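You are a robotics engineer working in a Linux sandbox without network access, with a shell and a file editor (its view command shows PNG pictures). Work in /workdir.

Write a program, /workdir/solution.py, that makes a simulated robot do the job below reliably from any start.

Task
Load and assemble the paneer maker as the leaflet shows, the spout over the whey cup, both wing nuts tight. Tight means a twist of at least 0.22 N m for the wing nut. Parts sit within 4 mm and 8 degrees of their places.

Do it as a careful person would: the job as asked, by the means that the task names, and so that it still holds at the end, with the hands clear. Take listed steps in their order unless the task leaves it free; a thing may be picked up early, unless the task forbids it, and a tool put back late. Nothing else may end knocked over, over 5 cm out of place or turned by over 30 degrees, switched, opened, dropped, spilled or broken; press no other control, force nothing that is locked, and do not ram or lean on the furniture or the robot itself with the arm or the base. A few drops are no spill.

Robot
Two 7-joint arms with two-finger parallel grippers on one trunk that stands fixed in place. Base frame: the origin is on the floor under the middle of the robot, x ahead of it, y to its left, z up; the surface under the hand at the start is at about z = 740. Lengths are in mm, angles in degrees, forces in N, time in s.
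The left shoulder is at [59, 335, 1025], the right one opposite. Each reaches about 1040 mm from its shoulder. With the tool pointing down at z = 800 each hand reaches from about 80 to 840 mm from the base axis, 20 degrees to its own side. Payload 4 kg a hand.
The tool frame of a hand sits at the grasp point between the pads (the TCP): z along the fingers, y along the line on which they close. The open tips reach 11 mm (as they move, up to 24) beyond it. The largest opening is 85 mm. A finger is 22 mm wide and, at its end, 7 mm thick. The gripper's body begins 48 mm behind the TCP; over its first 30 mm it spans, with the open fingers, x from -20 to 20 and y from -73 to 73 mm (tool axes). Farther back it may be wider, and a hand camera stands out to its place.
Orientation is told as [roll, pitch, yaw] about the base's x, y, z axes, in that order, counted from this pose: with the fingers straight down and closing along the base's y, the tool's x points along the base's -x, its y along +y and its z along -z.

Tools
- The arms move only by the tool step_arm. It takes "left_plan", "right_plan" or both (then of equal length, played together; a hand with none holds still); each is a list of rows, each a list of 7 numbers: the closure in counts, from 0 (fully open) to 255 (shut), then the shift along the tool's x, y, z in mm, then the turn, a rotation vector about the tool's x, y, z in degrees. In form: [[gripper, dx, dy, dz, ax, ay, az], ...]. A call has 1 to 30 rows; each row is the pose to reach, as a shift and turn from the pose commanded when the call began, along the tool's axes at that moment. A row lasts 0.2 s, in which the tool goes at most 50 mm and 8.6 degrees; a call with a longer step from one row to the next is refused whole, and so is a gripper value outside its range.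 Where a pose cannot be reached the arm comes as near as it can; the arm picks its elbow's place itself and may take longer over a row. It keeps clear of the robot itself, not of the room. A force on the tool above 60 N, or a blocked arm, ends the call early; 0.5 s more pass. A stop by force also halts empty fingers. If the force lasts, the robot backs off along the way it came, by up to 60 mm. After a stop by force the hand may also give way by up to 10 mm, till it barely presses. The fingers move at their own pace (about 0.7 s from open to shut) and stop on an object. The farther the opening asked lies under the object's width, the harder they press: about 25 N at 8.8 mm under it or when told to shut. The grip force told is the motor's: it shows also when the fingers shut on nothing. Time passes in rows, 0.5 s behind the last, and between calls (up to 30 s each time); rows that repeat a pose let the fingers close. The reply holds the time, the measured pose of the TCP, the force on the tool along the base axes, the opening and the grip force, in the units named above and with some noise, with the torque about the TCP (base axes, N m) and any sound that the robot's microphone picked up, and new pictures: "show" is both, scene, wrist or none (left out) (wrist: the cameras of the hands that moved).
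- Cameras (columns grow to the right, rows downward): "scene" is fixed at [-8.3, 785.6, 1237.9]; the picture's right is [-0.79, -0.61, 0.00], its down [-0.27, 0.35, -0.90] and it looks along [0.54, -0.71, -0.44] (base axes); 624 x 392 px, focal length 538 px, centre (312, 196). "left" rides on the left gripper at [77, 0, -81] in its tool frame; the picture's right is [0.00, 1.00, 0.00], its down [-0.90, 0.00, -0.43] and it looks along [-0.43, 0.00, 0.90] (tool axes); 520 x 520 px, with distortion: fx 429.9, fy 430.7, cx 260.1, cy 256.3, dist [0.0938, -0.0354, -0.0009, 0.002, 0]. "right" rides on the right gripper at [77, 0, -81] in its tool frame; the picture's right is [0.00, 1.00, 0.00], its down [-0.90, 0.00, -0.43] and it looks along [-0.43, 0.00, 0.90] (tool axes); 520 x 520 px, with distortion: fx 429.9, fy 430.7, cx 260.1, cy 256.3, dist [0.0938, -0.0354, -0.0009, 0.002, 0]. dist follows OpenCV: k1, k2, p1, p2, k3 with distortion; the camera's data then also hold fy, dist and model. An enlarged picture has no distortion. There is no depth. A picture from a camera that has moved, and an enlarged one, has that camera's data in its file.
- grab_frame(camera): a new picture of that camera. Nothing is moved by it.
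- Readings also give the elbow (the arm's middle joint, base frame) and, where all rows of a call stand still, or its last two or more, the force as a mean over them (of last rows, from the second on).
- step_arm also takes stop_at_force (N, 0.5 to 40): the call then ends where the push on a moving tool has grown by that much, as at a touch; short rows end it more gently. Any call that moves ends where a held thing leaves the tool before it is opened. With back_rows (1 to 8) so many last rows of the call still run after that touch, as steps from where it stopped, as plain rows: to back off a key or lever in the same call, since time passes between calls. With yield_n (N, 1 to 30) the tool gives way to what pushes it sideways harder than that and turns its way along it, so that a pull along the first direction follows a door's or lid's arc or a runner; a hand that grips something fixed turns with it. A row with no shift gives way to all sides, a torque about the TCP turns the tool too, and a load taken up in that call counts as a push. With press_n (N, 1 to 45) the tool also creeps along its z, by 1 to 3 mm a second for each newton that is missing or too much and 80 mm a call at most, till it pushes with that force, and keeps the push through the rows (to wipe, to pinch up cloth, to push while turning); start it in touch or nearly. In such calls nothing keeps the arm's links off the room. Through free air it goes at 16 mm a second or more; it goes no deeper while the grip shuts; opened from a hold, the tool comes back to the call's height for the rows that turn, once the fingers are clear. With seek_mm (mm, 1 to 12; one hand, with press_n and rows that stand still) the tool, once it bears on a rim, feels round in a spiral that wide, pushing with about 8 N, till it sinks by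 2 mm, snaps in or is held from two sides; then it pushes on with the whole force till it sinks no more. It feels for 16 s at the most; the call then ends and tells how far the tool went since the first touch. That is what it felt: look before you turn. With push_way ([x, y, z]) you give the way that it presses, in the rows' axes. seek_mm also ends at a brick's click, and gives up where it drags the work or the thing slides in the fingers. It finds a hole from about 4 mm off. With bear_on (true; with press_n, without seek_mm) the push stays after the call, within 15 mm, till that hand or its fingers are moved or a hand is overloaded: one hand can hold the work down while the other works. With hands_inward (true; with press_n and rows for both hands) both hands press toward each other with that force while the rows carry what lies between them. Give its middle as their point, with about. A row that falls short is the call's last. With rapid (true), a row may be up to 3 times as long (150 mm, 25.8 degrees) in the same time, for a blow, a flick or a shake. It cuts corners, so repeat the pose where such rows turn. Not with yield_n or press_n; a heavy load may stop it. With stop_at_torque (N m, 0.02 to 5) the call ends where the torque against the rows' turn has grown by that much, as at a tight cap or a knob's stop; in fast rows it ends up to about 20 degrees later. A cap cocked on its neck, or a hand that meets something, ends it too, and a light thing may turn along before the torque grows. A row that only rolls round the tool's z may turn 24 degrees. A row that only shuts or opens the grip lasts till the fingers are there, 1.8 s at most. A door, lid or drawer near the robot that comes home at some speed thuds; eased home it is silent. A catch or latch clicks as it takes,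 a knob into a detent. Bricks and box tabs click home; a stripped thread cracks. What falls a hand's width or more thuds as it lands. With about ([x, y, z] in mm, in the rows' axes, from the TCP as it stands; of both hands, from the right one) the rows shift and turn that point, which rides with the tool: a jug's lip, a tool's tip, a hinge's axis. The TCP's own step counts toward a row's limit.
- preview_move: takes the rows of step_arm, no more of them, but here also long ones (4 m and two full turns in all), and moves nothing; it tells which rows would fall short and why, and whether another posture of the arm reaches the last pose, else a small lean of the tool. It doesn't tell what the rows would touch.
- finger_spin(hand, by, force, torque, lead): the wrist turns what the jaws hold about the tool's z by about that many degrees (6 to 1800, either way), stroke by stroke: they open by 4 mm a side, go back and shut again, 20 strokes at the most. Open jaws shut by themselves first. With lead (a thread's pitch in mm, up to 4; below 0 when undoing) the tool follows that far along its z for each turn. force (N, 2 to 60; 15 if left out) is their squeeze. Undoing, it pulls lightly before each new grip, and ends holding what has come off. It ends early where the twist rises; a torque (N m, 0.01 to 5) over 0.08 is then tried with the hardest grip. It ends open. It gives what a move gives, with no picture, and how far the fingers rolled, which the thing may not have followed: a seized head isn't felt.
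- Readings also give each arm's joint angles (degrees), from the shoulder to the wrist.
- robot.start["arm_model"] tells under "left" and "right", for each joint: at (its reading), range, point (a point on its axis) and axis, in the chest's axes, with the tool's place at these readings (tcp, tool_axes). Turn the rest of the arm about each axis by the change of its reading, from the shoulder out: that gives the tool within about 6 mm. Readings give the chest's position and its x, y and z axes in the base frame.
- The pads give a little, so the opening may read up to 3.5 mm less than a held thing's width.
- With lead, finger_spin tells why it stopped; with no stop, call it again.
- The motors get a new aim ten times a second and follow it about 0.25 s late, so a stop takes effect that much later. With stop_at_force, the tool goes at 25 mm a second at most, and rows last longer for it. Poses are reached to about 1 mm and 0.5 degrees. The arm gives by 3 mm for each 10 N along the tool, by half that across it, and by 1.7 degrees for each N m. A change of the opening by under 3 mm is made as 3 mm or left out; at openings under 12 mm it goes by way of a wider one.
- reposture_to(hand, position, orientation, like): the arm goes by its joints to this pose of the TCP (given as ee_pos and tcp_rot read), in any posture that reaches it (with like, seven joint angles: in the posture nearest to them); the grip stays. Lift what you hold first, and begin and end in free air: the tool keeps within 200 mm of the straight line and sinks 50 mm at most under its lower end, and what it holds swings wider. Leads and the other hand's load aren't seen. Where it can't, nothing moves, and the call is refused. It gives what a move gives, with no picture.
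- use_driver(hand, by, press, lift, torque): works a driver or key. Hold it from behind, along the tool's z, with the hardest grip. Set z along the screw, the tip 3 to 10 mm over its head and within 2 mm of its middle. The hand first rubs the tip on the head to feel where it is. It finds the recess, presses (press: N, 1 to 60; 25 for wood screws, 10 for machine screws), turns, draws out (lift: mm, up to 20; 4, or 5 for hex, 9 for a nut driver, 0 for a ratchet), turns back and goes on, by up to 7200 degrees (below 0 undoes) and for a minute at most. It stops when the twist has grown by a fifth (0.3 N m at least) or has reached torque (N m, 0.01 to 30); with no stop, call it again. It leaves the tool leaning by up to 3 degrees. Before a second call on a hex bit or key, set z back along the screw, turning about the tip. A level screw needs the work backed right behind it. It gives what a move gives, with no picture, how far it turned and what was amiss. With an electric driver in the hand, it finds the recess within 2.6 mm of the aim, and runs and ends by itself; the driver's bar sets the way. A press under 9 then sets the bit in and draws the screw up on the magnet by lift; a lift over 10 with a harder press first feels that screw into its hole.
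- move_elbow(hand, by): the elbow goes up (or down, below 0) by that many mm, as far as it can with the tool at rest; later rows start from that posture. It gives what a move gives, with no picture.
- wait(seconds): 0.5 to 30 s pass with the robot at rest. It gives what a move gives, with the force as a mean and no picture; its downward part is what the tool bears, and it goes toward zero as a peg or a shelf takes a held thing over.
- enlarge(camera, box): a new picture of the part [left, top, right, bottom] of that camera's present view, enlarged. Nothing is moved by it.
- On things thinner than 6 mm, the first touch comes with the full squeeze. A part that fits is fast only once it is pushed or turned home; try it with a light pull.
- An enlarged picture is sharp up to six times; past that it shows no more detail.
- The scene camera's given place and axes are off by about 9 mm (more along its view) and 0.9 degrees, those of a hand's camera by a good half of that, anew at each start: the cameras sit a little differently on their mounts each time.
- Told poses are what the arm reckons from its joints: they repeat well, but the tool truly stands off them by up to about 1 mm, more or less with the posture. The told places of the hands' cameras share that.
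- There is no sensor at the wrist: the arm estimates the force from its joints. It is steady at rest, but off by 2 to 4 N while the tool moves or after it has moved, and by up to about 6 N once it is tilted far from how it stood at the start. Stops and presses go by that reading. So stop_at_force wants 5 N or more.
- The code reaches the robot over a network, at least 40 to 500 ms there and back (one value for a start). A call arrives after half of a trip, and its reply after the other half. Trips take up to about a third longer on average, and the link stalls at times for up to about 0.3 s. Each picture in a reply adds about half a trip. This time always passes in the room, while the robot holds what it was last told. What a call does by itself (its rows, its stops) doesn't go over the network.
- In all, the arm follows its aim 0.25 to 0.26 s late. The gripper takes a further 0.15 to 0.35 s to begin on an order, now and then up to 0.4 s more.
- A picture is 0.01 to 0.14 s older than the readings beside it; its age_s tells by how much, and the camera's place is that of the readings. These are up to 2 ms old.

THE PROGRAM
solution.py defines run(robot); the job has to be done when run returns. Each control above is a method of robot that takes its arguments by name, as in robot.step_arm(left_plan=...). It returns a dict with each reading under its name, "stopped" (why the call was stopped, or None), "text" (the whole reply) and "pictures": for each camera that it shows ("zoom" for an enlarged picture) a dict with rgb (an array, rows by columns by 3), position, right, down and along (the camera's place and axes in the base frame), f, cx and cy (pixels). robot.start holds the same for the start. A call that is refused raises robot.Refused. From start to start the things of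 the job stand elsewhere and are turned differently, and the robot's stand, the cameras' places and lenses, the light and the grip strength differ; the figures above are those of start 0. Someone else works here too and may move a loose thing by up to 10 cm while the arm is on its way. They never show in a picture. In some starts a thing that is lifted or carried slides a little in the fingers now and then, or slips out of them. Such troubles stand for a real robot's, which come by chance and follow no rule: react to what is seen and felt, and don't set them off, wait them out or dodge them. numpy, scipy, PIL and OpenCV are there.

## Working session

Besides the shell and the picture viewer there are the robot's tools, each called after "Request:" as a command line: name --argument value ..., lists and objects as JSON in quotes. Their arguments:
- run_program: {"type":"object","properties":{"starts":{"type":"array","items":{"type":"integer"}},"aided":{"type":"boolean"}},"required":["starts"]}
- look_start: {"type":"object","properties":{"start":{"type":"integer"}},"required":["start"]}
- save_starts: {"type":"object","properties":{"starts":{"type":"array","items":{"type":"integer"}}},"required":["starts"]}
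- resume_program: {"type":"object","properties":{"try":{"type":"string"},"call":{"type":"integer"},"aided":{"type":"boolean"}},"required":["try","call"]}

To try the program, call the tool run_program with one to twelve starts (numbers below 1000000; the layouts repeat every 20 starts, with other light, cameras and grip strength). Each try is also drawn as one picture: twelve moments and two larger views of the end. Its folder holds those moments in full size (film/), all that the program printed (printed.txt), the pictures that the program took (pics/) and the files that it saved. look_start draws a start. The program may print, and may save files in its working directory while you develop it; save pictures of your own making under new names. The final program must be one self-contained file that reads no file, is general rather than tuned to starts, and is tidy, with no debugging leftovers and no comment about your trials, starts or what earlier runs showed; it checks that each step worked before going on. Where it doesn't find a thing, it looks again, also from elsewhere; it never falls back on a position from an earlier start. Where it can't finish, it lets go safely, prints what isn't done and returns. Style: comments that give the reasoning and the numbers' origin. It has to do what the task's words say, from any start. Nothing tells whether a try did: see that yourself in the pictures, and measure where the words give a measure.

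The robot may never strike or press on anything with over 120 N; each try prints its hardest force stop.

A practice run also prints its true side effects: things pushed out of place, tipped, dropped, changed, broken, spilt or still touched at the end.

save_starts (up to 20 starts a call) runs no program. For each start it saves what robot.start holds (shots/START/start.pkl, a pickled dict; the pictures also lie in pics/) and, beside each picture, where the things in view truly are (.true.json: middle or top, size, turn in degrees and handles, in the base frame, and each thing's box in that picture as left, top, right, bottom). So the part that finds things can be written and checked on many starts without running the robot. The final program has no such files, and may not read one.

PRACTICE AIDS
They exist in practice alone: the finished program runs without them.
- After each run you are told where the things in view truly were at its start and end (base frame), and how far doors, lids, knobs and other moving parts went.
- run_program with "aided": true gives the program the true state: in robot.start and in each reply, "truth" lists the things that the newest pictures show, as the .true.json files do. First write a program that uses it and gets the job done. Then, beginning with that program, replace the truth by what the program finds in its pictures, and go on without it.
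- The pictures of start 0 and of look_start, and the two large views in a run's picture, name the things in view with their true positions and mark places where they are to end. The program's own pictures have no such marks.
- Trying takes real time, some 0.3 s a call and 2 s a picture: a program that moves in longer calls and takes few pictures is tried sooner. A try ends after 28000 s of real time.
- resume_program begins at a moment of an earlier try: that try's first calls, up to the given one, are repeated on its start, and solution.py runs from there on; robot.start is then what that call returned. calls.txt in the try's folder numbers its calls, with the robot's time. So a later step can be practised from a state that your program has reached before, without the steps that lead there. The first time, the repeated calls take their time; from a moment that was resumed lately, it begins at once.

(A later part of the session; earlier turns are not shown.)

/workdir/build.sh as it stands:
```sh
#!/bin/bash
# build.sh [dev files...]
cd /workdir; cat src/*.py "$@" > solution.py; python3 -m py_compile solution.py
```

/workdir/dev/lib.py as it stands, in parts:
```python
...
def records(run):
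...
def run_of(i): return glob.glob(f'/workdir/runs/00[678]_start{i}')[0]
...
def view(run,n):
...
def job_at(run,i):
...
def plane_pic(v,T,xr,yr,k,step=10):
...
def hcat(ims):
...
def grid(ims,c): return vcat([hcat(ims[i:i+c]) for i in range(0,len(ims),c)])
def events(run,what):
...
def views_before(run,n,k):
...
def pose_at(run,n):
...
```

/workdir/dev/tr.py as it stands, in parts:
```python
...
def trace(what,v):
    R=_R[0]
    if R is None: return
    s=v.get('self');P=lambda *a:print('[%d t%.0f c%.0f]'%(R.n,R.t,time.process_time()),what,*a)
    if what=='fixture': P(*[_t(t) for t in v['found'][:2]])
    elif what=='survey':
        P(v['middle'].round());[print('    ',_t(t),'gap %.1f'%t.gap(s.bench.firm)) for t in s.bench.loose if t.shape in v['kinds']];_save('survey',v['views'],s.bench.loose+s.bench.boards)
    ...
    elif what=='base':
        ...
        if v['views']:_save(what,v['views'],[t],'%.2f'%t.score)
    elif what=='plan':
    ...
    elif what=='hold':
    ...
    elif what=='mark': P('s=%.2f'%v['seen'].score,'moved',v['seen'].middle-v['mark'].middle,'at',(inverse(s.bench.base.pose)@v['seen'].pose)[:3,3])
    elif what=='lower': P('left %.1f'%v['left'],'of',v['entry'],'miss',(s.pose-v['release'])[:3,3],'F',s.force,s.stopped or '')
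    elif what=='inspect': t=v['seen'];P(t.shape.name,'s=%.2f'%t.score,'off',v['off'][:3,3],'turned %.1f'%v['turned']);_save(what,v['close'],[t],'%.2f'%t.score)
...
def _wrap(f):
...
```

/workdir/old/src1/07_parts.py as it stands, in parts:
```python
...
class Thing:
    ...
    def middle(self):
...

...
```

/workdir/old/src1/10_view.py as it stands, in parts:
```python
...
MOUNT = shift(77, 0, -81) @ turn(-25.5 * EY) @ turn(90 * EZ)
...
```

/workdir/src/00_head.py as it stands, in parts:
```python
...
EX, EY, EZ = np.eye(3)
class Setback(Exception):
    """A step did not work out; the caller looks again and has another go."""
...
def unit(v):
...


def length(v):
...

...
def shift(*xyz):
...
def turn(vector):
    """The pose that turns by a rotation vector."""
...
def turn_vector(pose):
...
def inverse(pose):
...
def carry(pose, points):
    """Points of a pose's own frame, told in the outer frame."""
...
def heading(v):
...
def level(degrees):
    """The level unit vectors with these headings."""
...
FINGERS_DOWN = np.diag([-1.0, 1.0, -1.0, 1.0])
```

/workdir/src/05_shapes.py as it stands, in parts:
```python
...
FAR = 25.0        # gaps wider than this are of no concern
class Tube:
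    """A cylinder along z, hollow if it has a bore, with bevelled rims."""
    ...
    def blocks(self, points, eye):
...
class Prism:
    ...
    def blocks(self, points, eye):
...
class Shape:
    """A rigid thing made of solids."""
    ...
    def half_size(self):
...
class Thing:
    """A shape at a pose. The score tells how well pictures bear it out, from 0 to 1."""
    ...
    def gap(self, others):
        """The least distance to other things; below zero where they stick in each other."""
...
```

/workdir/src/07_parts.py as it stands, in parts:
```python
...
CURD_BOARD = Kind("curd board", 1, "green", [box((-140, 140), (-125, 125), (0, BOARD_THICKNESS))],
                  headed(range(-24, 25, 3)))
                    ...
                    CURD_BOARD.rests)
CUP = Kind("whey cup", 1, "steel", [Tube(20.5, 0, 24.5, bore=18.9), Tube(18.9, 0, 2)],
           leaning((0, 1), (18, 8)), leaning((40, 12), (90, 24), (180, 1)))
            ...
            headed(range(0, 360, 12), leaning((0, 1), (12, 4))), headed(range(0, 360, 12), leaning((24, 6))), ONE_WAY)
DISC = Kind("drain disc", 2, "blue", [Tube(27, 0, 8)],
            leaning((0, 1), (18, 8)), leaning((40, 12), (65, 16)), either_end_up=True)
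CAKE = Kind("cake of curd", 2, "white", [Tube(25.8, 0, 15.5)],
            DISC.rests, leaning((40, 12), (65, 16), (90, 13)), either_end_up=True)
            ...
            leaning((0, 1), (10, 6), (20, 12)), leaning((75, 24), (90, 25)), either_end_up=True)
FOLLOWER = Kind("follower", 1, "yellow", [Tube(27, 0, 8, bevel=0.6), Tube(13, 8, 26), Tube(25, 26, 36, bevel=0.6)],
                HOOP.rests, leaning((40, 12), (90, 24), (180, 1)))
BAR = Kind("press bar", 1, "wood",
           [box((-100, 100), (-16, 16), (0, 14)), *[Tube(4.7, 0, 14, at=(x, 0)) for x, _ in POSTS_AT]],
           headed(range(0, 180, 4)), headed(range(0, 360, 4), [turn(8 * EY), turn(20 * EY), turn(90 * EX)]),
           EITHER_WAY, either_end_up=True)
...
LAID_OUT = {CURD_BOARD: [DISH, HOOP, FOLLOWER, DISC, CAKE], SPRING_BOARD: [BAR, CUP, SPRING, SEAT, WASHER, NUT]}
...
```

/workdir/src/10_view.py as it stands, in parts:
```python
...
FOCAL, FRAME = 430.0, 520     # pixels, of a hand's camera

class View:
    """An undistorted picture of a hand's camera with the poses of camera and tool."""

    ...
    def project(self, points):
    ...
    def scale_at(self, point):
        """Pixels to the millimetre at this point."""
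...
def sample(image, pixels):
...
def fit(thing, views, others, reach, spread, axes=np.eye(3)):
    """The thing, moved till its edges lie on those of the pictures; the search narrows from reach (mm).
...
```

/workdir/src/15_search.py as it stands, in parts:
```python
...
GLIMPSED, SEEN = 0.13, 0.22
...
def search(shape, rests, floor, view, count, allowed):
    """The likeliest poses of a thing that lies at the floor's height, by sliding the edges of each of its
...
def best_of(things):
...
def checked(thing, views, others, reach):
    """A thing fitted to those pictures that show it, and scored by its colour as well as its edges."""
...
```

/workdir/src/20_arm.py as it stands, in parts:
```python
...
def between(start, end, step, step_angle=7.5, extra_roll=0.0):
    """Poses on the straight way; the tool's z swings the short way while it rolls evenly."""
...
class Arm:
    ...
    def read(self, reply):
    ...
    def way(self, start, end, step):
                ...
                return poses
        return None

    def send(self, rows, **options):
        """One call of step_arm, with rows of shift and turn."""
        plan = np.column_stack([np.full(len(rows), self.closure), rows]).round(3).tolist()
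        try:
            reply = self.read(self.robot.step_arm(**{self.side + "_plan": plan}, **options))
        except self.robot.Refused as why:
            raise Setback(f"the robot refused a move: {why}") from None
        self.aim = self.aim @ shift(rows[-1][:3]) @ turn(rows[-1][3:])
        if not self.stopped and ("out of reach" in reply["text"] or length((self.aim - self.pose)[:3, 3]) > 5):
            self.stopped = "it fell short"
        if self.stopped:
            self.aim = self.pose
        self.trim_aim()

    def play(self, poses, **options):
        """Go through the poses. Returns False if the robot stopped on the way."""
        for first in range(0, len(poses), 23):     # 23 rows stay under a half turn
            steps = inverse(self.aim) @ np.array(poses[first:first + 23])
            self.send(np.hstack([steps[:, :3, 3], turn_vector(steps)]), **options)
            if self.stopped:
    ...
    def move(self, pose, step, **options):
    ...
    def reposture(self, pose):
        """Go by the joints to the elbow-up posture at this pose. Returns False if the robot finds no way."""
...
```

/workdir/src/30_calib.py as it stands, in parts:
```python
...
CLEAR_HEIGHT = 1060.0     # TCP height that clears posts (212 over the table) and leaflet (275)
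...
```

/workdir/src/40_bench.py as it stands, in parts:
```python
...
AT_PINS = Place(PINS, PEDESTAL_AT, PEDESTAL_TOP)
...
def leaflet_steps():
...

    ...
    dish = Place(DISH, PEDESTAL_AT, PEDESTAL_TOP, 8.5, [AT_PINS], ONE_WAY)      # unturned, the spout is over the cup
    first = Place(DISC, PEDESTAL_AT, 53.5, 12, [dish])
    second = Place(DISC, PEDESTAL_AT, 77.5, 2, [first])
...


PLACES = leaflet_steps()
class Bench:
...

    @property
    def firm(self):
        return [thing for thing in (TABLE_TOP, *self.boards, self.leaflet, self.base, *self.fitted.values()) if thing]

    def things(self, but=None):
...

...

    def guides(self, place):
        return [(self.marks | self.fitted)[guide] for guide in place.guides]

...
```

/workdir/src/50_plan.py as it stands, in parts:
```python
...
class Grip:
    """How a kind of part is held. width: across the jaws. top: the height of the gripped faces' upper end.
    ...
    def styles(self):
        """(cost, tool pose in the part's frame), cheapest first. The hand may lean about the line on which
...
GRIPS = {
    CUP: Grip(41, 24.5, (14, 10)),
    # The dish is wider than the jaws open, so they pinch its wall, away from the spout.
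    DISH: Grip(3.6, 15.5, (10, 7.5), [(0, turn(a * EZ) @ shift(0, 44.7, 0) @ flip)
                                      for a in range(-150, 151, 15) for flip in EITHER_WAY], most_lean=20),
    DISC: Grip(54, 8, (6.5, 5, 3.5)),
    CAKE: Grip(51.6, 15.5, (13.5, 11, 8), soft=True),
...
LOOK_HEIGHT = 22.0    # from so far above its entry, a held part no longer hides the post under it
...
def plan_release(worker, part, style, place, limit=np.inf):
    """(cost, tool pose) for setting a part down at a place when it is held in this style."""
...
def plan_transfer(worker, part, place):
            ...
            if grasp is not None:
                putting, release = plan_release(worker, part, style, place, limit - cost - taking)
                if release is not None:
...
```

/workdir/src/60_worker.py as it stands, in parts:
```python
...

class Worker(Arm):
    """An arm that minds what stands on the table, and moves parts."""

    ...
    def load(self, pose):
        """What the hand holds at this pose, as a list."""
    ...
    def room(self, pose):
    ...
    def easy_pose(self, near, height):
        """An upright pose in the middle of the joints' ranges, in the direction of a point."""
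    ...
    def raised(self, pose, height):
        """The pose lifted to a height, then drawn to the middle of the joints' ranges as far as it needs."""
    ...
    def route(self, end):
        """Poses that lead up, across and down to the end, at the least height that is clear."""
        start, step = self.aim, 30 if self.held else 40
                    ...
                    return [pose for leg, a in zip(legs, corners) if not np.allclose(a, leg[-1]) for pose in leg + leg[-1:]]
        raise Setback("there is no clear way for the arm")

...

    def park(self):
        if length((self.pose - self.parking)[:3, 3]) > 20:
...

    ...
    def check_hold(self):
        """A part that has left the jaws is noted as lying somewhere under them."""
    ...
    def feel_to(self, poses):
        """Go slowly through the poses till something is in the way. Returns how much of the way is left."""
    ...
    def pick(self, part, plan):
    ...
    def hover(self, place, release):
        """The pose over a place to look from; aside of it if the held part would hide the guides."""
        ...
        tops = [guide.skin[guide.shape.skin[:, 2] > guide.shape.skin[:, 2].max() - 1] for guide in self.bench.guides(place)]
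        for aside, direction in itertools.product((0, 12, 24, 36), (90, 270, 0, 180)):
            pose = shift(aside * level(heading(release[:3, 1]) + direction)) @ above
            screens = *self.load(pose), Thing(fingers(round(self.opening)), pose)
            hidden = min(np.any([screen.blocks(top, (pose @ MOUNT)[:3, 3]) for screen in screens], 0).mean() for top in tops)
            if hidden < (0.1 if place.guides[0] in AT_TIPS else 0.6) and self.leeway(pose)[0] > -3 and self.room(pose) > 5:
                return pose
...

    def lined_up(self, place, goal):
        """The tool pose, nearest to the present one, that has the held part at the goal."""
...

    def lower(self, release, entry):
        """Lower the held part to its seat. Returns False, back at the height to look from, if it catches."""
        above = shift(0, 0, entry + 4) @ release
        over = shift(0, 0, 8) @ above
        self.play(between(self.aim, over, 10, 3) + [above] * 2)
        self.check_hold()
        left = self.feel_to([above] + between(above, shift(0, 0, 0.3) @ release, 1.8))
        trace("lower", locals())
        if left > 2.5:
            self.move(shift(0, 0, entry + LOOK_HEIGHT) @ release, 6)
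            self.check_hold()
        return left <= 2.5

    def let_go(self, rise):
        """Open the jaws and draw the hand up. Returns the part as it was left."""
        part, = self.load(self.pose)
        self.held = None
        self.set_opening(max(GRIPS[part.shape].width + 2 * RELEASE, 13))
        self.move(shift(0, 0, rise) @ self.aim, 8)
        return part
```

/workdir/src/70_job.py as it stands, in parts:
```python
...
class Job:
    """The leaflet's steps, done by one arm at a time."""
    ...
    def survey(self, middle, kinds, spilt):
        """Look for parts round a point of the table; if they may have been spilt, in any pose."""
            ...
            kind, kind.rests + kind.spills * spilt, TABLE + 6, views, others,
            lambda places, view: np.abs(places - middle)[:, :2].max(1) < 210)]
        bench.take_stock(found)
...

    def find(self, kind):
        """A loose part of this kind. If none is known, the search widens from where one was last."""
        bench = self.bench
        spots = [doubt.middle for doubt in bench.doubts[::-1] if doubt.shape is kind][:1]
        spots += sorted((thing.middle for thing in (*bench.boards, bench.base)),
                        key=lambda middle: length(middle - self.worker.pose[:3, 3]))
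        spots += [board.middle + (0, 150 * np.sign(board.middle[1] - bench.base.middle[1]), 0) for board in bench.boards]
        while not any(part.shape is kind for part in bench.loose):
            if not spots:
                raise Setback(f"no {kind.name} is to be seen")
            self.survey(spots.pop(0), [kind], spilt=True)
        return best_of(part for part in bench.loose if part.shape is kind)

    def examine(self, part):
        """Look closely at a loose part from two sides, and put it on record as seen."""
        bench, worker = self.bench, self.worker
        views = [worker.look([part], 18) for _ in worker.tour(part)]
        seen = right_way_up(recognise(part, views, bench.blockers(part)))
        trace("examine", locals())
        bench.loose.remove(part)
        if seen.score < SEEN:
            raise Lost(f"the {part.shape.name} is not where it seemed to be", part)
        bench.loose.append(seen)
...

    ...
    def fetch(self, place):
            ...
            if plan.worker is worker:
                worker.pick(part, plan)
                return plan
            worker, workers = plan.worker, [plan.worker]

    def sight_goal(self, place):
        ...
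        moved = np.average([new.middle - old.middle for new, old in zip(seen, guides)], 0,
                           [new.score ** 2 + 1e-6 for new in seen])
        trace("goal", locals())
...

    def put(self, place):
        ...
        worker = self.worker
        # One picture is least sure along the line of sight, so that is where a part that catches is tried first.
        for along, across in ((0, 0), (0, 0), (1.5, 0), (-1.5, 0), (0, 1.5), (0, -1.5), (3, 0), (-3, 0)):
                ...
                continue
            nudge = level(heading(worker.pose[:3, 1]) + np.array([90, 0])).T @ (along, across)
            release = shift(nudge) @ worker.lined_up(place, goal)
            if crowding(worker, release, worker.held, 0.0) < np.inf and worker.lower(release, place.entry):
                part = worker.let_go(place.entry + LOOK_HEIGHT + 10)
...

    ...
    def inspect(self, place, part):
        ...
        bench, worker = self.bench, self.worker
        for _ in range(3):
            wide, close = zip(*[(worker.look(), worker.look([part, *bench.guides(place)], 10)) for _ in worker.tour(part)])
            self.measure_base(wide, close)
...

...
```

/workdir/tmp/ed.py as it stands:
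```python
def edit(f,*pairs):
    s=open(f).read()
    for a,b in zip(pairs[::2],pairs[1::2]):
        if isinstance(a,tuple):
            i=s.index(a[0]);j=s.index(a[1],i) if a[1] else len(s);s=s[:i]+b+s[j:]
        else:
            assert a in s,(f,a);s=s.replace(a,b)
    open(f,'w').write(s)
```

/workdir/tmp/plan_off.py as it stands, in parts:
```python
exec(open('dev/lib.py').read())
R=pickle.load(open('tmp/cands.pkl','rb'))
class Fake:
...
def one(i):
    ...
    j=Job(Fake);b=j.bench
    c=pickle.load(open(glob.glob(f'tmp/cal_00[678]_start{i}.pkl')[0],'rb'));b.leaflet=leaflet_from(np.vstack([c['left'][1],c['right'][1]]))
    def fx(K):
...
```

View /workdir/tmp/m.png

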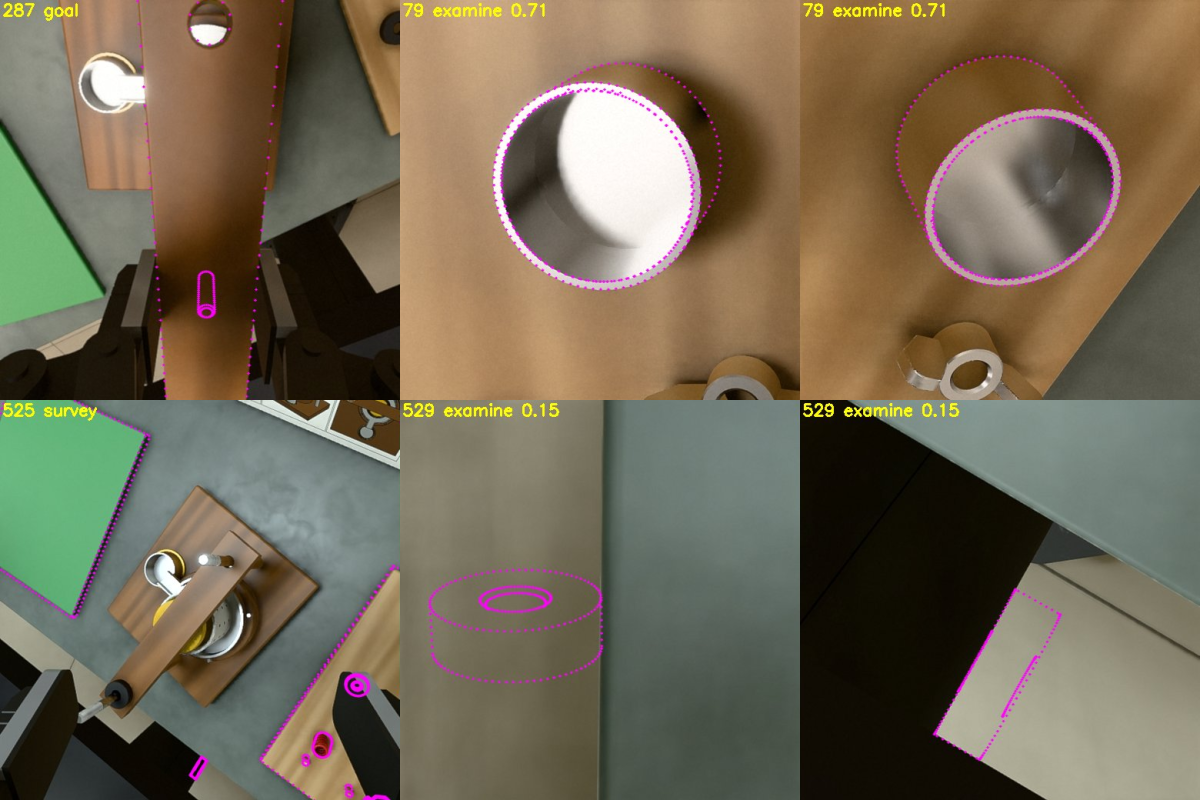

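```bash
cd /workdir && export OMP_NUM_THREADS=1 OPENBLAS_NUM_THREADS=1 && cat > tmp/t5.py <<'E'
exec(open('dev/lib.py').read())
R=pickle.load(open('tmp/cands.pkl','rb'))
ims=[]
for i in range(20):
    run=run_of(i);c=pickle.load(open(glob.glob(f'tmp/cal_00[678]_start{i}.pkl')[0],'rb'))
    k=.27;xs=np.arange(1150,100,-1/k);ys=np.arange(700,-700,-1/k)
    Y,X=np.meshgrid(ys,xs);P=np.dstack([X,Y,np.full(X.shape,740.)]);im=np.zeros((*X.shape,3),'u1');best=np.full(X.shape,1e9)
    for r in records(run):
        if not r['zoom'] or r['cam']=='scene' or r['pic']['f']>900 or r['pic']['along'][2]>-.6: continue
        v=View(dict(r['pic'],rgb=cv2.imread(r['file'])),r['cam'],85,np.zeros(3),np.zeros(6));u=v.project(P)
        ok=((u>0)&(u<[519,350])).all(-1)&((P-v.eye)@v.pose[:3,2]>0);d=np.linalg.norm(P-v.eye,axis=2)+300*(1+r['pic']['along'][2])*5;ok&=d<best;best[ok]=d[ok];im[ok]=sample(cv2.blur(v.rgb,(3,3)),u)[ok]
    for x in(200,300,400):cv2.line(im,(0,int((1150-x)*k)),(15,int((1150-x)*k)),(0,255,255))
    cv2.putText(im,str(i),(3,16),0,.6,(0,255,255),2);ims.append(im)
cv2.imwrite('tmp/m.png',grid(ims,4))
for r,n in(('runs/020_start14',287),('runs/019_start3',286),('runs/020_start0',462),('runs/019_start3',357)):
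    v=view(r,n);t=fit(Thing(BAR,v.tool@inverse(GRIPS[BAR].styles[0][1])),[v],[],2,(1,.4,.6,.6,2,1),v.tool[:3,:3])
    x=80*np.sign((v.eye-t.middle)@t.pose[:3,0]);o=[]
    for rad in np.arange(4.6,5.7,.1):
        f=fit(Thing(Shape(Tube(rad,13.99,14)),t.pose@shift(x,0,0)),[v],[],2,(1,1,.01,.01,.01,.01));o.append('%.1f:%.2f'%(rad,f.score))
    print(r,*o)
E
python3 tmp/t5.py; grep -h "hold\|inspect" runs/020_start{0,14}/out.txt | grep -v "hold press" | cut -d']' -f2- 
```

```text
runs/020_start14 4.6:0.63 4.7:0.65 4.8:0.67 4.9:0.66 5.0:0.61 5.1:0.56 5.2:0.90 5.3:0.76 5.4:0.61 5.5:0.53 5.6:0.46 5.7:0.43
runs/019_start3 4.6:0.56 4.7:0.59 4.8:0.55 4.9:0.58 5.0:0.65 5.1:0.90 5.2:0.97 5.3:0.81 5.4:0.60 5.5:0.50 5.6:0.44 5.7:0.39
runs/020_start0 4.6:0.76 4.7:0.76 4.8:0.64 4.9:0.71 5.0:0.86 5.1:0.96 5.2:0.94 5.3:0.83 5.4:0.72 5.5:0.63 5.6:0.55 5.7:0.48
runs/019_start3 4.6:0.58 4.7:0.66 4.8:0.75 4.9:0.72 5.0:0.62 5.1:0.49 5.2:0.45 5.3:0.42 5.4:0.37 5.5:0.34 5.6:0.32 5.7:0.31
 hold whey cup s=0.70 d [ 0.1  -0.06  0.11] r [ 0.07 -0.07 -0.01]
 inspect whey cup s=0.74 off [ 0.13 -0.24 -0.42] turned 0.5
 hold drip dish s=0.50 d [0.51 0.76 0.14] r [ 0.18 -0.78  0.16]
 inspect drip dish s=0.53 off [ 0.47 -1.16  0.39] turned 0.2
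 hold drain disc s=0.80 d [-0.45 -0.22  0.9 ] r [ 0.03 -0.35  0.01]
 inspect drain disc s=0.58 off [ 0.04 -0.18 -0.01] turned 1.7
 hold cake of curd s=0.50 d [-0.07 -0.17 -0.15] r [ 0.09 -1.56  0.01]
 inspect cake of curd s=0.53 off [-0.36  0.48 -0.6 ] turned 3.7
 hold drain disc s=0.80 d [-0.35 -0.17  0.32] r [ 0.4  -0.45  0.  ]
 inspect drain disc s=0.61 off [-1.32 -0.25 -0.14] turned 0.9
 hold cake of curd s=0.51 d [-0.78 -0.12 -0.02] r [0.28 2.33 0.37]
 inspect cake of curd s=0.54 off [-0.27 -0.25  0.14] turned 3.0
 hold cheese hoop s=0.58 d [0.01 0.04 0.18] r [ 0.04 -0.17  0.03]
 inspect cheese hoop s=0.62 off [-0.02 -0.83  0.34] turned 0.2
 hold follower s=0.47 d [-0.67 -0.17  1.12] r [ 0.07 -0.07  0.01]
 inspect follower s=0.54 off [-0.38  0.96  0.75] turned 0.8
 inspect press bar s=0.69 off [ 0.03  0.72 -0.07] turned 0.6
 hold spring seat s=0.61 d [-0.35 -0.04  0.62] r [ 0.26  1.92 -0.02]
 inspect spring seat s=0.62 off [-0.65  0.29  0.18] turned 2.0
 hold whey cup s=0.67 d [-0.06 -0.1   0.05] r [-0.07 -0.06 -0.04]
 inspect whey cup s=0.59 off [ 0.12 -0.63 -0.79] turned 0.1
 hold drip dish s=0.28 d [0.44 0.62 0.29] r [ 0.38 -0.58  0.13]
 inspect drip dish s=0.49 off [ 0.3  -1.57  0.15] turned 0.9
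 hold drain disc s=0.78 d [-0.8  -0.13  0.99] r [ 0.38 -0.11  0.04]
 inspect drain disc s=0.53 off [-0.27 -0.61  0.42] turned 0.7
 hold cake of curd s=0.49 d [-0.39 -0.07  0.49] r [0.23 0.95 0.15]
 inspect cake of curd s=0.56 off [ 0.57  0.15 -0.13] turned 4.3
 hold drain disc s=0.81 d [-0.56 -0.06  0.83] r [ 0.06 -1.02  0.06]
 inspect drain disc s=0.67 off [-0.81 -0.07 -0.15] turned 0.6
 hold cake of curd s=0.50 d [-0.59 -0.13  0.66] r [0.25 3.34 0.13]
 inspect cake of curd s=0.51 off [0.1  0.09 0.28] turned 3.3
 hold cheese hoop s=0.55 d [-0.08  0.05  0.31] r [-0.11 -0.21 -0.02]
 inspect cheese hoop s=0.52 off [ 0.48 -0.74  0.48] turned 0.5
 hold follower s=0.42 d [-0.43  0.04  1.09] r [-0.23 -1.07 -0.01]
 inspect follower s=0.57 off [-0.74 -0.05 -0.21] turned 1.1
```

View /workdir/tmp/m.png

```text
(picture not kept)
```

```bash
cd /workdir && export OMP_NUM_THREADS=1 OPENBLAS_NUM_THREADS=1 && cat > dev/x4.py <<'E'
def _x(robot):
    j=Job(robot);A=j.workers[1]
    for w in j.workers:
        w.move(shift(0,0,1120-w.pose[2,3])@w.pose,40);w.reposture(w.parking)
    for X,yaw in(([350,-150,1100],150),([640,-30,1000],100),([400,-450,900],200),([500,60,950],180),([300,-300,1100],180),([760,-300,900],180)):
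        aim=shift(X)@turn(yaw*EZ)@FINGERS_DOWN;A.move(aim,40);print('moved',A.joints,(A.pose-aim)[:3,3],robot.t)
        try: r=A.read(robot.move_elbow(hand='right',by=200));print(r['text'][:200].split('\n')[0])
        except robot.Refused as e: print(e)
        print('  elbow',A.joints,(A.pose-aim)[:3,3],turn_vector(A.pose@inverse(aim)),robot.t,A.stopped)
        for d in(20,-20):
            A.read(robot.step_arm(right_plan=[[0,0,0,d*k/3,0,0,0] for k in(1,2,3)]))
        print('  after',A.joints,(A.pose-aim)[:3,3],turn_vector(A.pose@inverse(aim)))
run=_wrap(_x)
E
./build.sh dev/rec.py dev/tr.py dev/x4.py
cat > tmp/t6.py <<'E'
exec(open('dev/lib.py').read())
ims=[]
for r,n in(('runs/020_start14',287),('runs/019_start3',286),('runs/019_start3',357)):
    v=view(r,n);t=fit(Thing(BAR,v.tool@inverse(GRIPS[BAR].styles[0][1])),[v],[],2,(1,.4,.6,.6,2,1),v.tool[:3,:3])
    x=80*np.sign((v.eye-t.middle)@t.pose[:3,0]);ims.append(plane_pic(v,t.pose@shift(x,0,14),(-10,10),(-18,18),12,5))
cv2.imwrite('tmp/m.png',hcat(ims))
E
python3 tmp/t6.py
```

```text
(no output)
```

Request:
run_program --starts '[4]' --aided true

```text
start 4: the program ran to its end; ended at 62 s after 28 calls; force stops 0; side effects: none; picture: runs/021_start4/film.png
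truly, at the start (base frame, mm): paneer maker base middle [645.0, 73.0, 846.0], turned -1.0 degrees; drip dish middle [815.0, 496.0, 758.0], turned -8.0 degrees; whey cup middle [638.0, -278.0, 762.0], turned -171.0 degrees; drain disc middle [773.0, 246.0, 751.0], turned -45.0 degrees; cake of curd middle [669.0, 465.0, 758.0], turned -90.0 degrees; drain disc middle [557.0, 375.0, 754.0], turned -94.0 degrees; cake of curd middle [533.0, 247.0, 754.0], turned 24.0 degrees; cheese hoop middle [756.0, 379.0, 781.0], turned -113.0 degrees; follower middle [591.0, 486.0, 768.0], turned -142.0 degrees; press bar middle [798.0, -241.0, 757.0], turned 86.0 degrees; spring seat middle [724.0, -266.0, 754.0], turned -55.0 degrees; press spring middle [567.0, -125.0, 765.0], turned -90.0 degrees; thick washer middle [567.0, -248.0, 752.0], turned -132.0 degrees; spring seat middle [701.0, -173.0, 754.0], turned 167.0 degrees; press spring middle [539.0, -162.0, 765.0], turned 102.0 degrees; thick washer middle [701.0, -120.0, 752.0], turned 91.0 degrees
truly, at the end (base frame, mm): paneer maker base middle [645.0, 73.0, 846.0], turned -1.0 degrees; drip dish middle [815.0, 496.0, 758.0], turned -8.0 degrees; whey cup middle [638.0, -278.0, 762.0], turned -171.0 degrees; drain disc middle [773.0, 246.0, 751.0], turned -45.0 degrees; cake of curd middle [669.0, 465.0, 758.0], turned -90.0 degrees; drain disc middle [557.0, 375.0, 754.0], turned -94.0 degrees; cake of curd middle [533.0, 247.0, 754.0], turned 24.0 degrees; cheese hoop middle [756.0, 379.0, 781.0], turned -113.0 degrees; follower middle [591.0, 486.0, 768.0], turned -142.0 degrees; press bar middle [798.0, -241.0, 757.0], turned 86.0 degrees; spring seat middle [724.0, -266.0, 754.0], turned -55.0 degrees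; press spring middle [567.0, -125.0, 765.0], turned -90.0 degrees; thick washer middle [567.0, -248.0, 752.0], turned -132.0 degrees; spring seat middle [701.0, -173.0, 754.0], turned 167.0 degrees; press spring middle [539.0, -162.0, 765.0], turned 102.0 degrees; thick washer middle [701.0, -120.0, 752.0], turned 91.0 degrees
0 retries;   after [ 1.8 66.5 -3.3 20.7  3.1 92.7 -3. ] [-0.3 -0.2 -0.7] [-0.  -0.1 -0.1]
```

View /workdir/tmp/m.png

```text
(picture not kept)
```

```bash
cd /workdir && cat runs/021_start4/out.txt; grep move_elbow runs/021_start4/calls_full.txt | head -2 | cut -c1-500
```

```text
moved [  6.1   5.6 -28.8  91.5   2.8  83.7 -65. ] [ 0.1  1.8 -0.7] 18.9
t: 20.0
  elbow [  5.7   5.3 -28.5  91.8   2.4  83.5 -64.5] [ 0.2  0.5 -0.3] [ 0.22 -0.01 -0.2 ] 20.0 None
  after [  5.8   5.1 -28.3  91.8   2.3  83.6 -64.4] [-0.2 -0.1  0.7] [ 0.22 -0.01 -0.2 ]
moved [  24.4   55.1  -13.2   27.9   11.    97.8 -110.6] [-0.1  0.3 -0.5] 25.6
t: 26.8
  elbow [  24.3   54.7  -13.3   28.5   11.    97.3 -110.6] [-0.2  0.   1.1] [-0.08 -0.12  0.  ] 26.8 None
  after [  24.3   54.7  -12.9   28.8   10.7   97.1 -110.5] [ 0.2 -0.6 -0.2] [-0.08 -0.12  0.  ]
moved [-51.8  24.3 -42.4 113.8  20.9  49.6  18. ] [ 1.  -0.1 -0.8] 34.0
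t: 35.4
  elbow [-44.5  21.8 -32.1 114.1  14.8  48.1  24.1] [ 1.1  0.4 -1. ] [ 0.38 -0.18 -0.2 ] 35.4 None
  after [-44.5  21.7 -31.9 114.2  14.7  48.   24.4] [ 0.5 -0.2 -0.7] [ 0.38 -0.18 -0.2 ]
moved [ 29.6  45.1 -26.5  61.1  18.8  77.8 -52.8] [-0.6  0.  -0.9] 42.7
t: 44.0
  elbow [ 32.4  43.8 -19.6  61.6  13.6  76.6 -49.7] [-0.9 -0.1 -0.5] [0.1 0.  0.4] 44.0 None
  after [ 32.4  43.7 -19.3  61.7  13.5  76.5 -49.5] [-0.7 -0.5 -0.2] [0.2 0.  0.3]
moved [ -3.   -9.9  -7.3 105.4  -1.7  84.3  -4.1] [-0.9 -0.7 -1.2] 50.0
t: 51.1
  elbow [ -2.9  -9.7  -7.5 105.2  -1.4  84.5  -4.5] [-1.  -0.2 -0.7] [ 0.2  0.1 -0.1] 51.1 None
  after [ -2.8  -9.7  -7.5 105.3  -1.4  84.4  -4.5] [-0.8  0.  -1.1] [ 0.2  0.1 -0.1]
moved [ 1.8 66.5 -3.4 20.7  3.2 92.8 -3. ] [-1.  -0.2 -0.5] 57.5
t: 58.6
  elbow [ 1.8 66.4 -3.4 20.8  3.2 92.7 -3.1] [-0.5 -0.4 -0.8] [-0.  -0.1 -0.1] 58.6 None
  after [ 1.8 66.5 -3.3 20.7  3.1 92.7 -3. ] [-0.3 -0.2 -0.7] [-0.  -0.1 -0.1]
## 6 move_elbow {'hand': 'right', 'by': 200} => t: 20.0 | ee_pos: [350.2, -149.5, 1099.7] | tcp_rot: [-0.2, -0.1, 149.8] | wrist_force: [0.9, -0.4, -1.7] | ft_torque: [0.06, 0.08, -0.06] | gripper_width: 85.2 | gripper_force: 0.1 | joint angles: [5.7, 5.3, -28.5, 91.8, 2.4, 83.5, -64.5] | right hand out of reach, approached as far as the arm can: row 1
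## 10 move_elbow {'hand': 'right', 'by': 200} => t: 26.8 | ee_pos: [639.8, -30.0, 1001.1] | tcp_rot: [-0.1, 0.1, 100.0] | wrist_force: [0.7, 0.1, -0.6] | ft_torque: [-0.13, 0.04, -0.01] | gripper_width: 85.2 | gripper_force: 0.1 | joint angles: [24.3, 54.7, -13.3, 28.5, 11.0, 97.3, -110.6] | right hand out of reach, approached as far as the arm can: row 1
```

```bash
cd /workdir && export OMP_NUM_THREADS=1 OPENBLAS_NUM_THREADS=1 && python3 - <<'E'
exec(open('tmp/ed.py').read())
edit('src/07_parts.py',
'[Tube(20.5, 0, 24.5, bore=18.9), Tube(18.9, 0, 2)]','[Tube(20.5, 0.5, 24.5, bore=18.9), Tube(20, 0, 2)]',
'[Tube(27, 0, 8)]','[Tube(26.8, 0, 8)]','Tube(25.8, 0, 15.5)','Tube(25.7, 0, 15.5)',
'[Tube(27, 0, 8, bevel=0.6), Tube(13, 8, 26), Tube(25, 26, 36, bevel=0.6)]','[Tube(26.8, 0, 8, bevel=0.6), Tube(13, 8, 26), Tube(24.8, 26, 36, bevel=0.6)]',
'Tube(4.7, 0, 14, at','Tube(4.95, 0, 14, at')
edit('src/50_plan.py','shift(0, 44.7, 0)','shift(0, 43.8, 0)','Grip(54, 8','Grip(53.6, 8')
edit('src/10_view.py','''class View:''','''def in_frame(tool, points):
    """Which points the camera has well inside its picture at this tool pose."""
    local = carry(inverse(tool @ MOUNT), points)
    return (FOCAL * np.abs(local[:, :2]) < (FRAME / 2 - 20) * local[:, 2:]).all(1)


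class View:''')
edit('src/60_worker.py',
'''        """Poses that lead up, across and down to the end, at the least height that is clear."""''','''        """Poses that lead up, across and down to the end, at the least height that is clear; else None."""''',
('        raise Setback("there is no clear way','    def park'),'''        return None

    def untangle(self):
        """The arm picks its own posture and can work itself into a corner; high up, it takes the planned one."""
        self.move(self.raised(self.aim, CLEAR_HEIGHT + 50), 30)
        if self.room(self.pose) >= FAR:
            self.reposture(self.easy_pose(self.pose[:3, 3], CLEAR_HEIGHT + 50))

    def travel(self, end):
        for again in (False, True):
            if again or abs(self.joints[2]) > 75:
                self.untangle()
            poses = self.route(end)
            arrived = poses is not None and self.play(poses)
            self.check_hold()
            if arrived:
                return
            trace("stuck", dict(note=(poses is None, self.stopped, self.joints)))
        raise Setback("the arm cannot get there")

''',
'''            hidden = min(np.any([screen.blocks(top, (pose @ MOUNT)[:3, 3]) for screen in screens], 0).mean() for top in tops)
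''','''            hidden = min(np.any([~in_frame(pose, top), *(screen.blocks(top, (pose @ MOUNT)[:3, 3]) for screen in screens)], 0).mean()
                         for top in tops)
''',
('    def lower','    def let_go'),'''    def lower(self, release, entry):
        """Lower the held part to its seat. Returns False, back at the height to look from, if it will not go."""
        above = shift(0, 0, entry + 4) @ release
        self.play(between(self.aim, shift(0, 0, 8) @ above, 10, 3) + [above] * 2)
        self.check_hold()
        # A post steps out under its thread, where a bore has only 0.6 mm of play. A part that catches is
        # tried a little aside, first along the line of sight, in which one picture is least sure.
        axes = level(heading(release[:3, 1]) + np.array([90, 0]))
        for nudge in [(0, 0), (-1, 0), (1, 0), (0, 1), (0, -1), (-1, -1), (-1, 1), (1, 1), (1, -1), (2, 0), (-2, 0)]:
            seat = shift(0.8 * np.array(nudge) @ axes + 0.3 * EZ) @ release
            start = shift(0, 0, self.aim[2, 3] + 2.5 * any(nudge) - seat[2, 3]) @ seat
            left = self.feel_to([start] * 2 + between(start, seat, 1.8))
            trace("lower", locals())
            if left <= 2.5 or GRIPS[self.held.shape].soft:      # curd is never pushed twice
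                return True
        self.move(shift(0, 0, entry + LOOK_HEIGHT) @ release, 6)
        self.check_hold()
        return False

''')
edit('src/40_bench.py',
'''
    @property
    def firm''','''        self.searched = []    # spots that have been searched since a part was last taken

    @property
    def firm''',
'''    def guides(self, place):''','''    def on_table(self, points):
        """The table's front edge is taken to be 50 mm before the boards; beyond it is a cluttered floor."""
        return points[..., 0] > min(board.middle[0] for board in self.boards) - CURD_BOARD.half_size[0] - 50

    def guides(self, place):''',
'12, [dish])','12, [dish, AT_PINS])')
edit('src/70_job.py',
'np.abs(places - middle)[:, :2].max(1) < 210)]','(np.abs(places - middle)[:, :2].max(1) < 210) & bench.on_table(places))]',
('    def find(self','    def examine'),'''    def find(self, kind):
        """A loose part of this kind. If none is known, the search widens from where one was last."""
        def known(least):
            return [part for part in bench.loose if part.shape is kind and part.score > least]

        bench = self.bench
        spots = [doubt.middle for doubt in bench.doubts if doubt.shape is kind][-1:]
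        own, other = (board.middle for board in sorted(bench.boards, key=lambda board: kind not in LAID_OUT[board.shape]))
        spots += [own, bench.base.middle, other, own + 150 * unit(own - other), other + 150 * unit(other - own),
                  own + 150 * EX, other + 150 * EX]
        for spot in spots:
            if not known(SEEN) and all(length((spot - done)[:2]) > 70 for done in bench.searched):
                bench.searched.append(spot)
                self.survey(spot, [kind], spilt=True)
        if not known(GLIMPSED):
            bench.searched = []
            raise Setback(f"no {kind.name} is to be seen")
        return best_of(known(GLIMPSED))

''',
'''        if seen.score < SEEN:
            raise Lost''','''        if seen.score < SEEN or seen.gap(bench.firm) < -5 or seen.gap(bench.things()) > 5:
            raise Lost''',
'''                worker.pick(part, plan)
''','''                worker.pick(part, plan)
                self.bench.searched = []
''',
'[new.score ** 2 + 1e-6 for new in seen])','[(new.score + 1e-3) ** 2 * view.scale_at(new.middle) ** 4 for new in seen])',
('        # One picture is least','            release = plan_release'),'        for _ in range(3):\n',
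('            nudge = level','            if crowding'),'            release = worker.lined_up(place, goal)\n')
edit('dev/tr.py',"P('left %.1f'%v['left'],'of'","P(v['nudge'],'left %.1f'%v['left'],'of'","s.stopped or '')","(s.stopped or '')[:18])")
E
cat > tmp/t3.py <<'E'
exec(open('dev/lib.py').read())
r='runs/020_start14'
j=job_at(r,8);w=j.workers[1];b=j.bench;w.pose,w.opening,q=pose_at(r,286);w.aim=w.pose
b.loose=[t for t in b.loose if t.shape is not BAR]
for c,st in GRIPS[BAR].styles[:12]:
    w.held=Thing(BAR,inverse(st));rel=plan_release(w,w.held,st,PLACES[8])[1];print(inverse(st)[:3,3],(inverse(rel)@w.hover(PLACES[8],rel))[:3,3])
for r,n in(('runs/020_start4',79),('runs/020_start3',103),('runs/020_start3',115)):
    b=job_at(r,0).bench;V=views_before(r,n,2);X=eval(re.sub(r'(\d\.?) +',r'\1,',re.search(r'\[.*?\]',dict(events(r,'examine'))[n]).group()))
    for f in(0,180):
        t=checked(Thing(CUP,shift(X)@turn(f*EX)@shift(-CUP.middle)),V,[],3);print(f,t.score)
E
python3 tmp/t3.py
```

```text
[-0.    0.   25.33] [ -0.  36. -96.]
[-1.39  0.   25.21] [ 16.67  24.   -94.54]
[ 1.39  0.   25.21] [-16.67   0.   -94.54]
[-7.    0.   25.33] [ -0.  36. -96.]
[ 7.    0.   25.33] [ -0.  -0. -96.]Traceback (most recent call last):
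    m, n = a.shape[-2:]
    ^^^^
ValueError: not enough values to unpack (expected 2, got 0)

During handling of the above exception, another exception occurred:

Traceback (most recent call last):
  File "/workdir/tmp/t3.py", line 6, in <module>
    w.held=Thing(BAR,inverse(st));rel=plan_release(w,w.held,st,PLACES[8])[1];print(inverse(st)[:3,3],(inverse(rel)@w.hover(PLACES[8],rel))[:3,3])
                                                                                                      ~~~~~~~^^^^^
  File "<string>", line 64, in inverse
numpy.linalg.LinAlgError: 0-dimensional array given. Array must be at least two-dimensional
```

```bash
cd /workdir && export OMP_NUM_THREADS=1 OPENBLAS_NUM_THREADS=1 && python3 - <<'E'
exec(open('tmp/ed.py').read())
edit('src/60_worker.py',
('        for aside, direction in','            screens ='),'''        for aside in sorted(itertools.product(range(-50, 51, 10), repeat=2), key=length):
            pose = shift(aside @ level_axes(release)) @ above
''',
'''        axes = level(heading(release[:3, 1]) + np.array([90, 0]))
''','','@ axes + 0.3','@ level_axes(release) + 0.3',
'class Worker(','''def level_axes(tool):
    """The level directions along the pads, toward the camera, and across them."""
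    return level(heading(tool[:3, 1]) + np.array([90, 0]))


class Worker(''')
edit('tmp/t3.py',"print(inverse(st)[:3,3],(inverse","rel is None or print(inverse(st)[:3,3],(inverse")
E
python3 tmp/t3.py; ./build.sh dev/rec.py dev/tr.py
```

```text
[-0.    0.   25.33] [ -0. -30. -96.]
[-1.39  0.   25.21] [ 16.67 -30.   -94.54]
[ 1.39  0.   25.21] [ -6.82 -30.   -96.28]
[-7.    0.   25.33] [ -0. -30. -96.]
[ 7.    0.   25.33] [ 10. -30. -96.]
[ 2.74  0.   24.84] [-23.44 -30.   -93.63]
[-8.39  0.   25.21] [ 16.67 -30.   -94.54]
[ 5.61  0.   25.21] [ 16.67 -30.   -94.54]
[-5.61  0.   25.21] [-16.67 -30.   -94.54]
[ 8.39  0.   25.21] [ -6.82 -30.   -96.28]
[-0.    0.   27.83] [ -0. -30. -96.]
0 0.7081436777327073
180 0.564859721287443
0 0.6936010379385565
180 0.5859916021175042
0 0.7453763999054348
180 0.517014441062923
```

```bash
cd /workdir && ./build.sh dev/rec.py dev/tr.py && ls runs | tail -3
```

```text
020_start3
020_start4
021_start4
```

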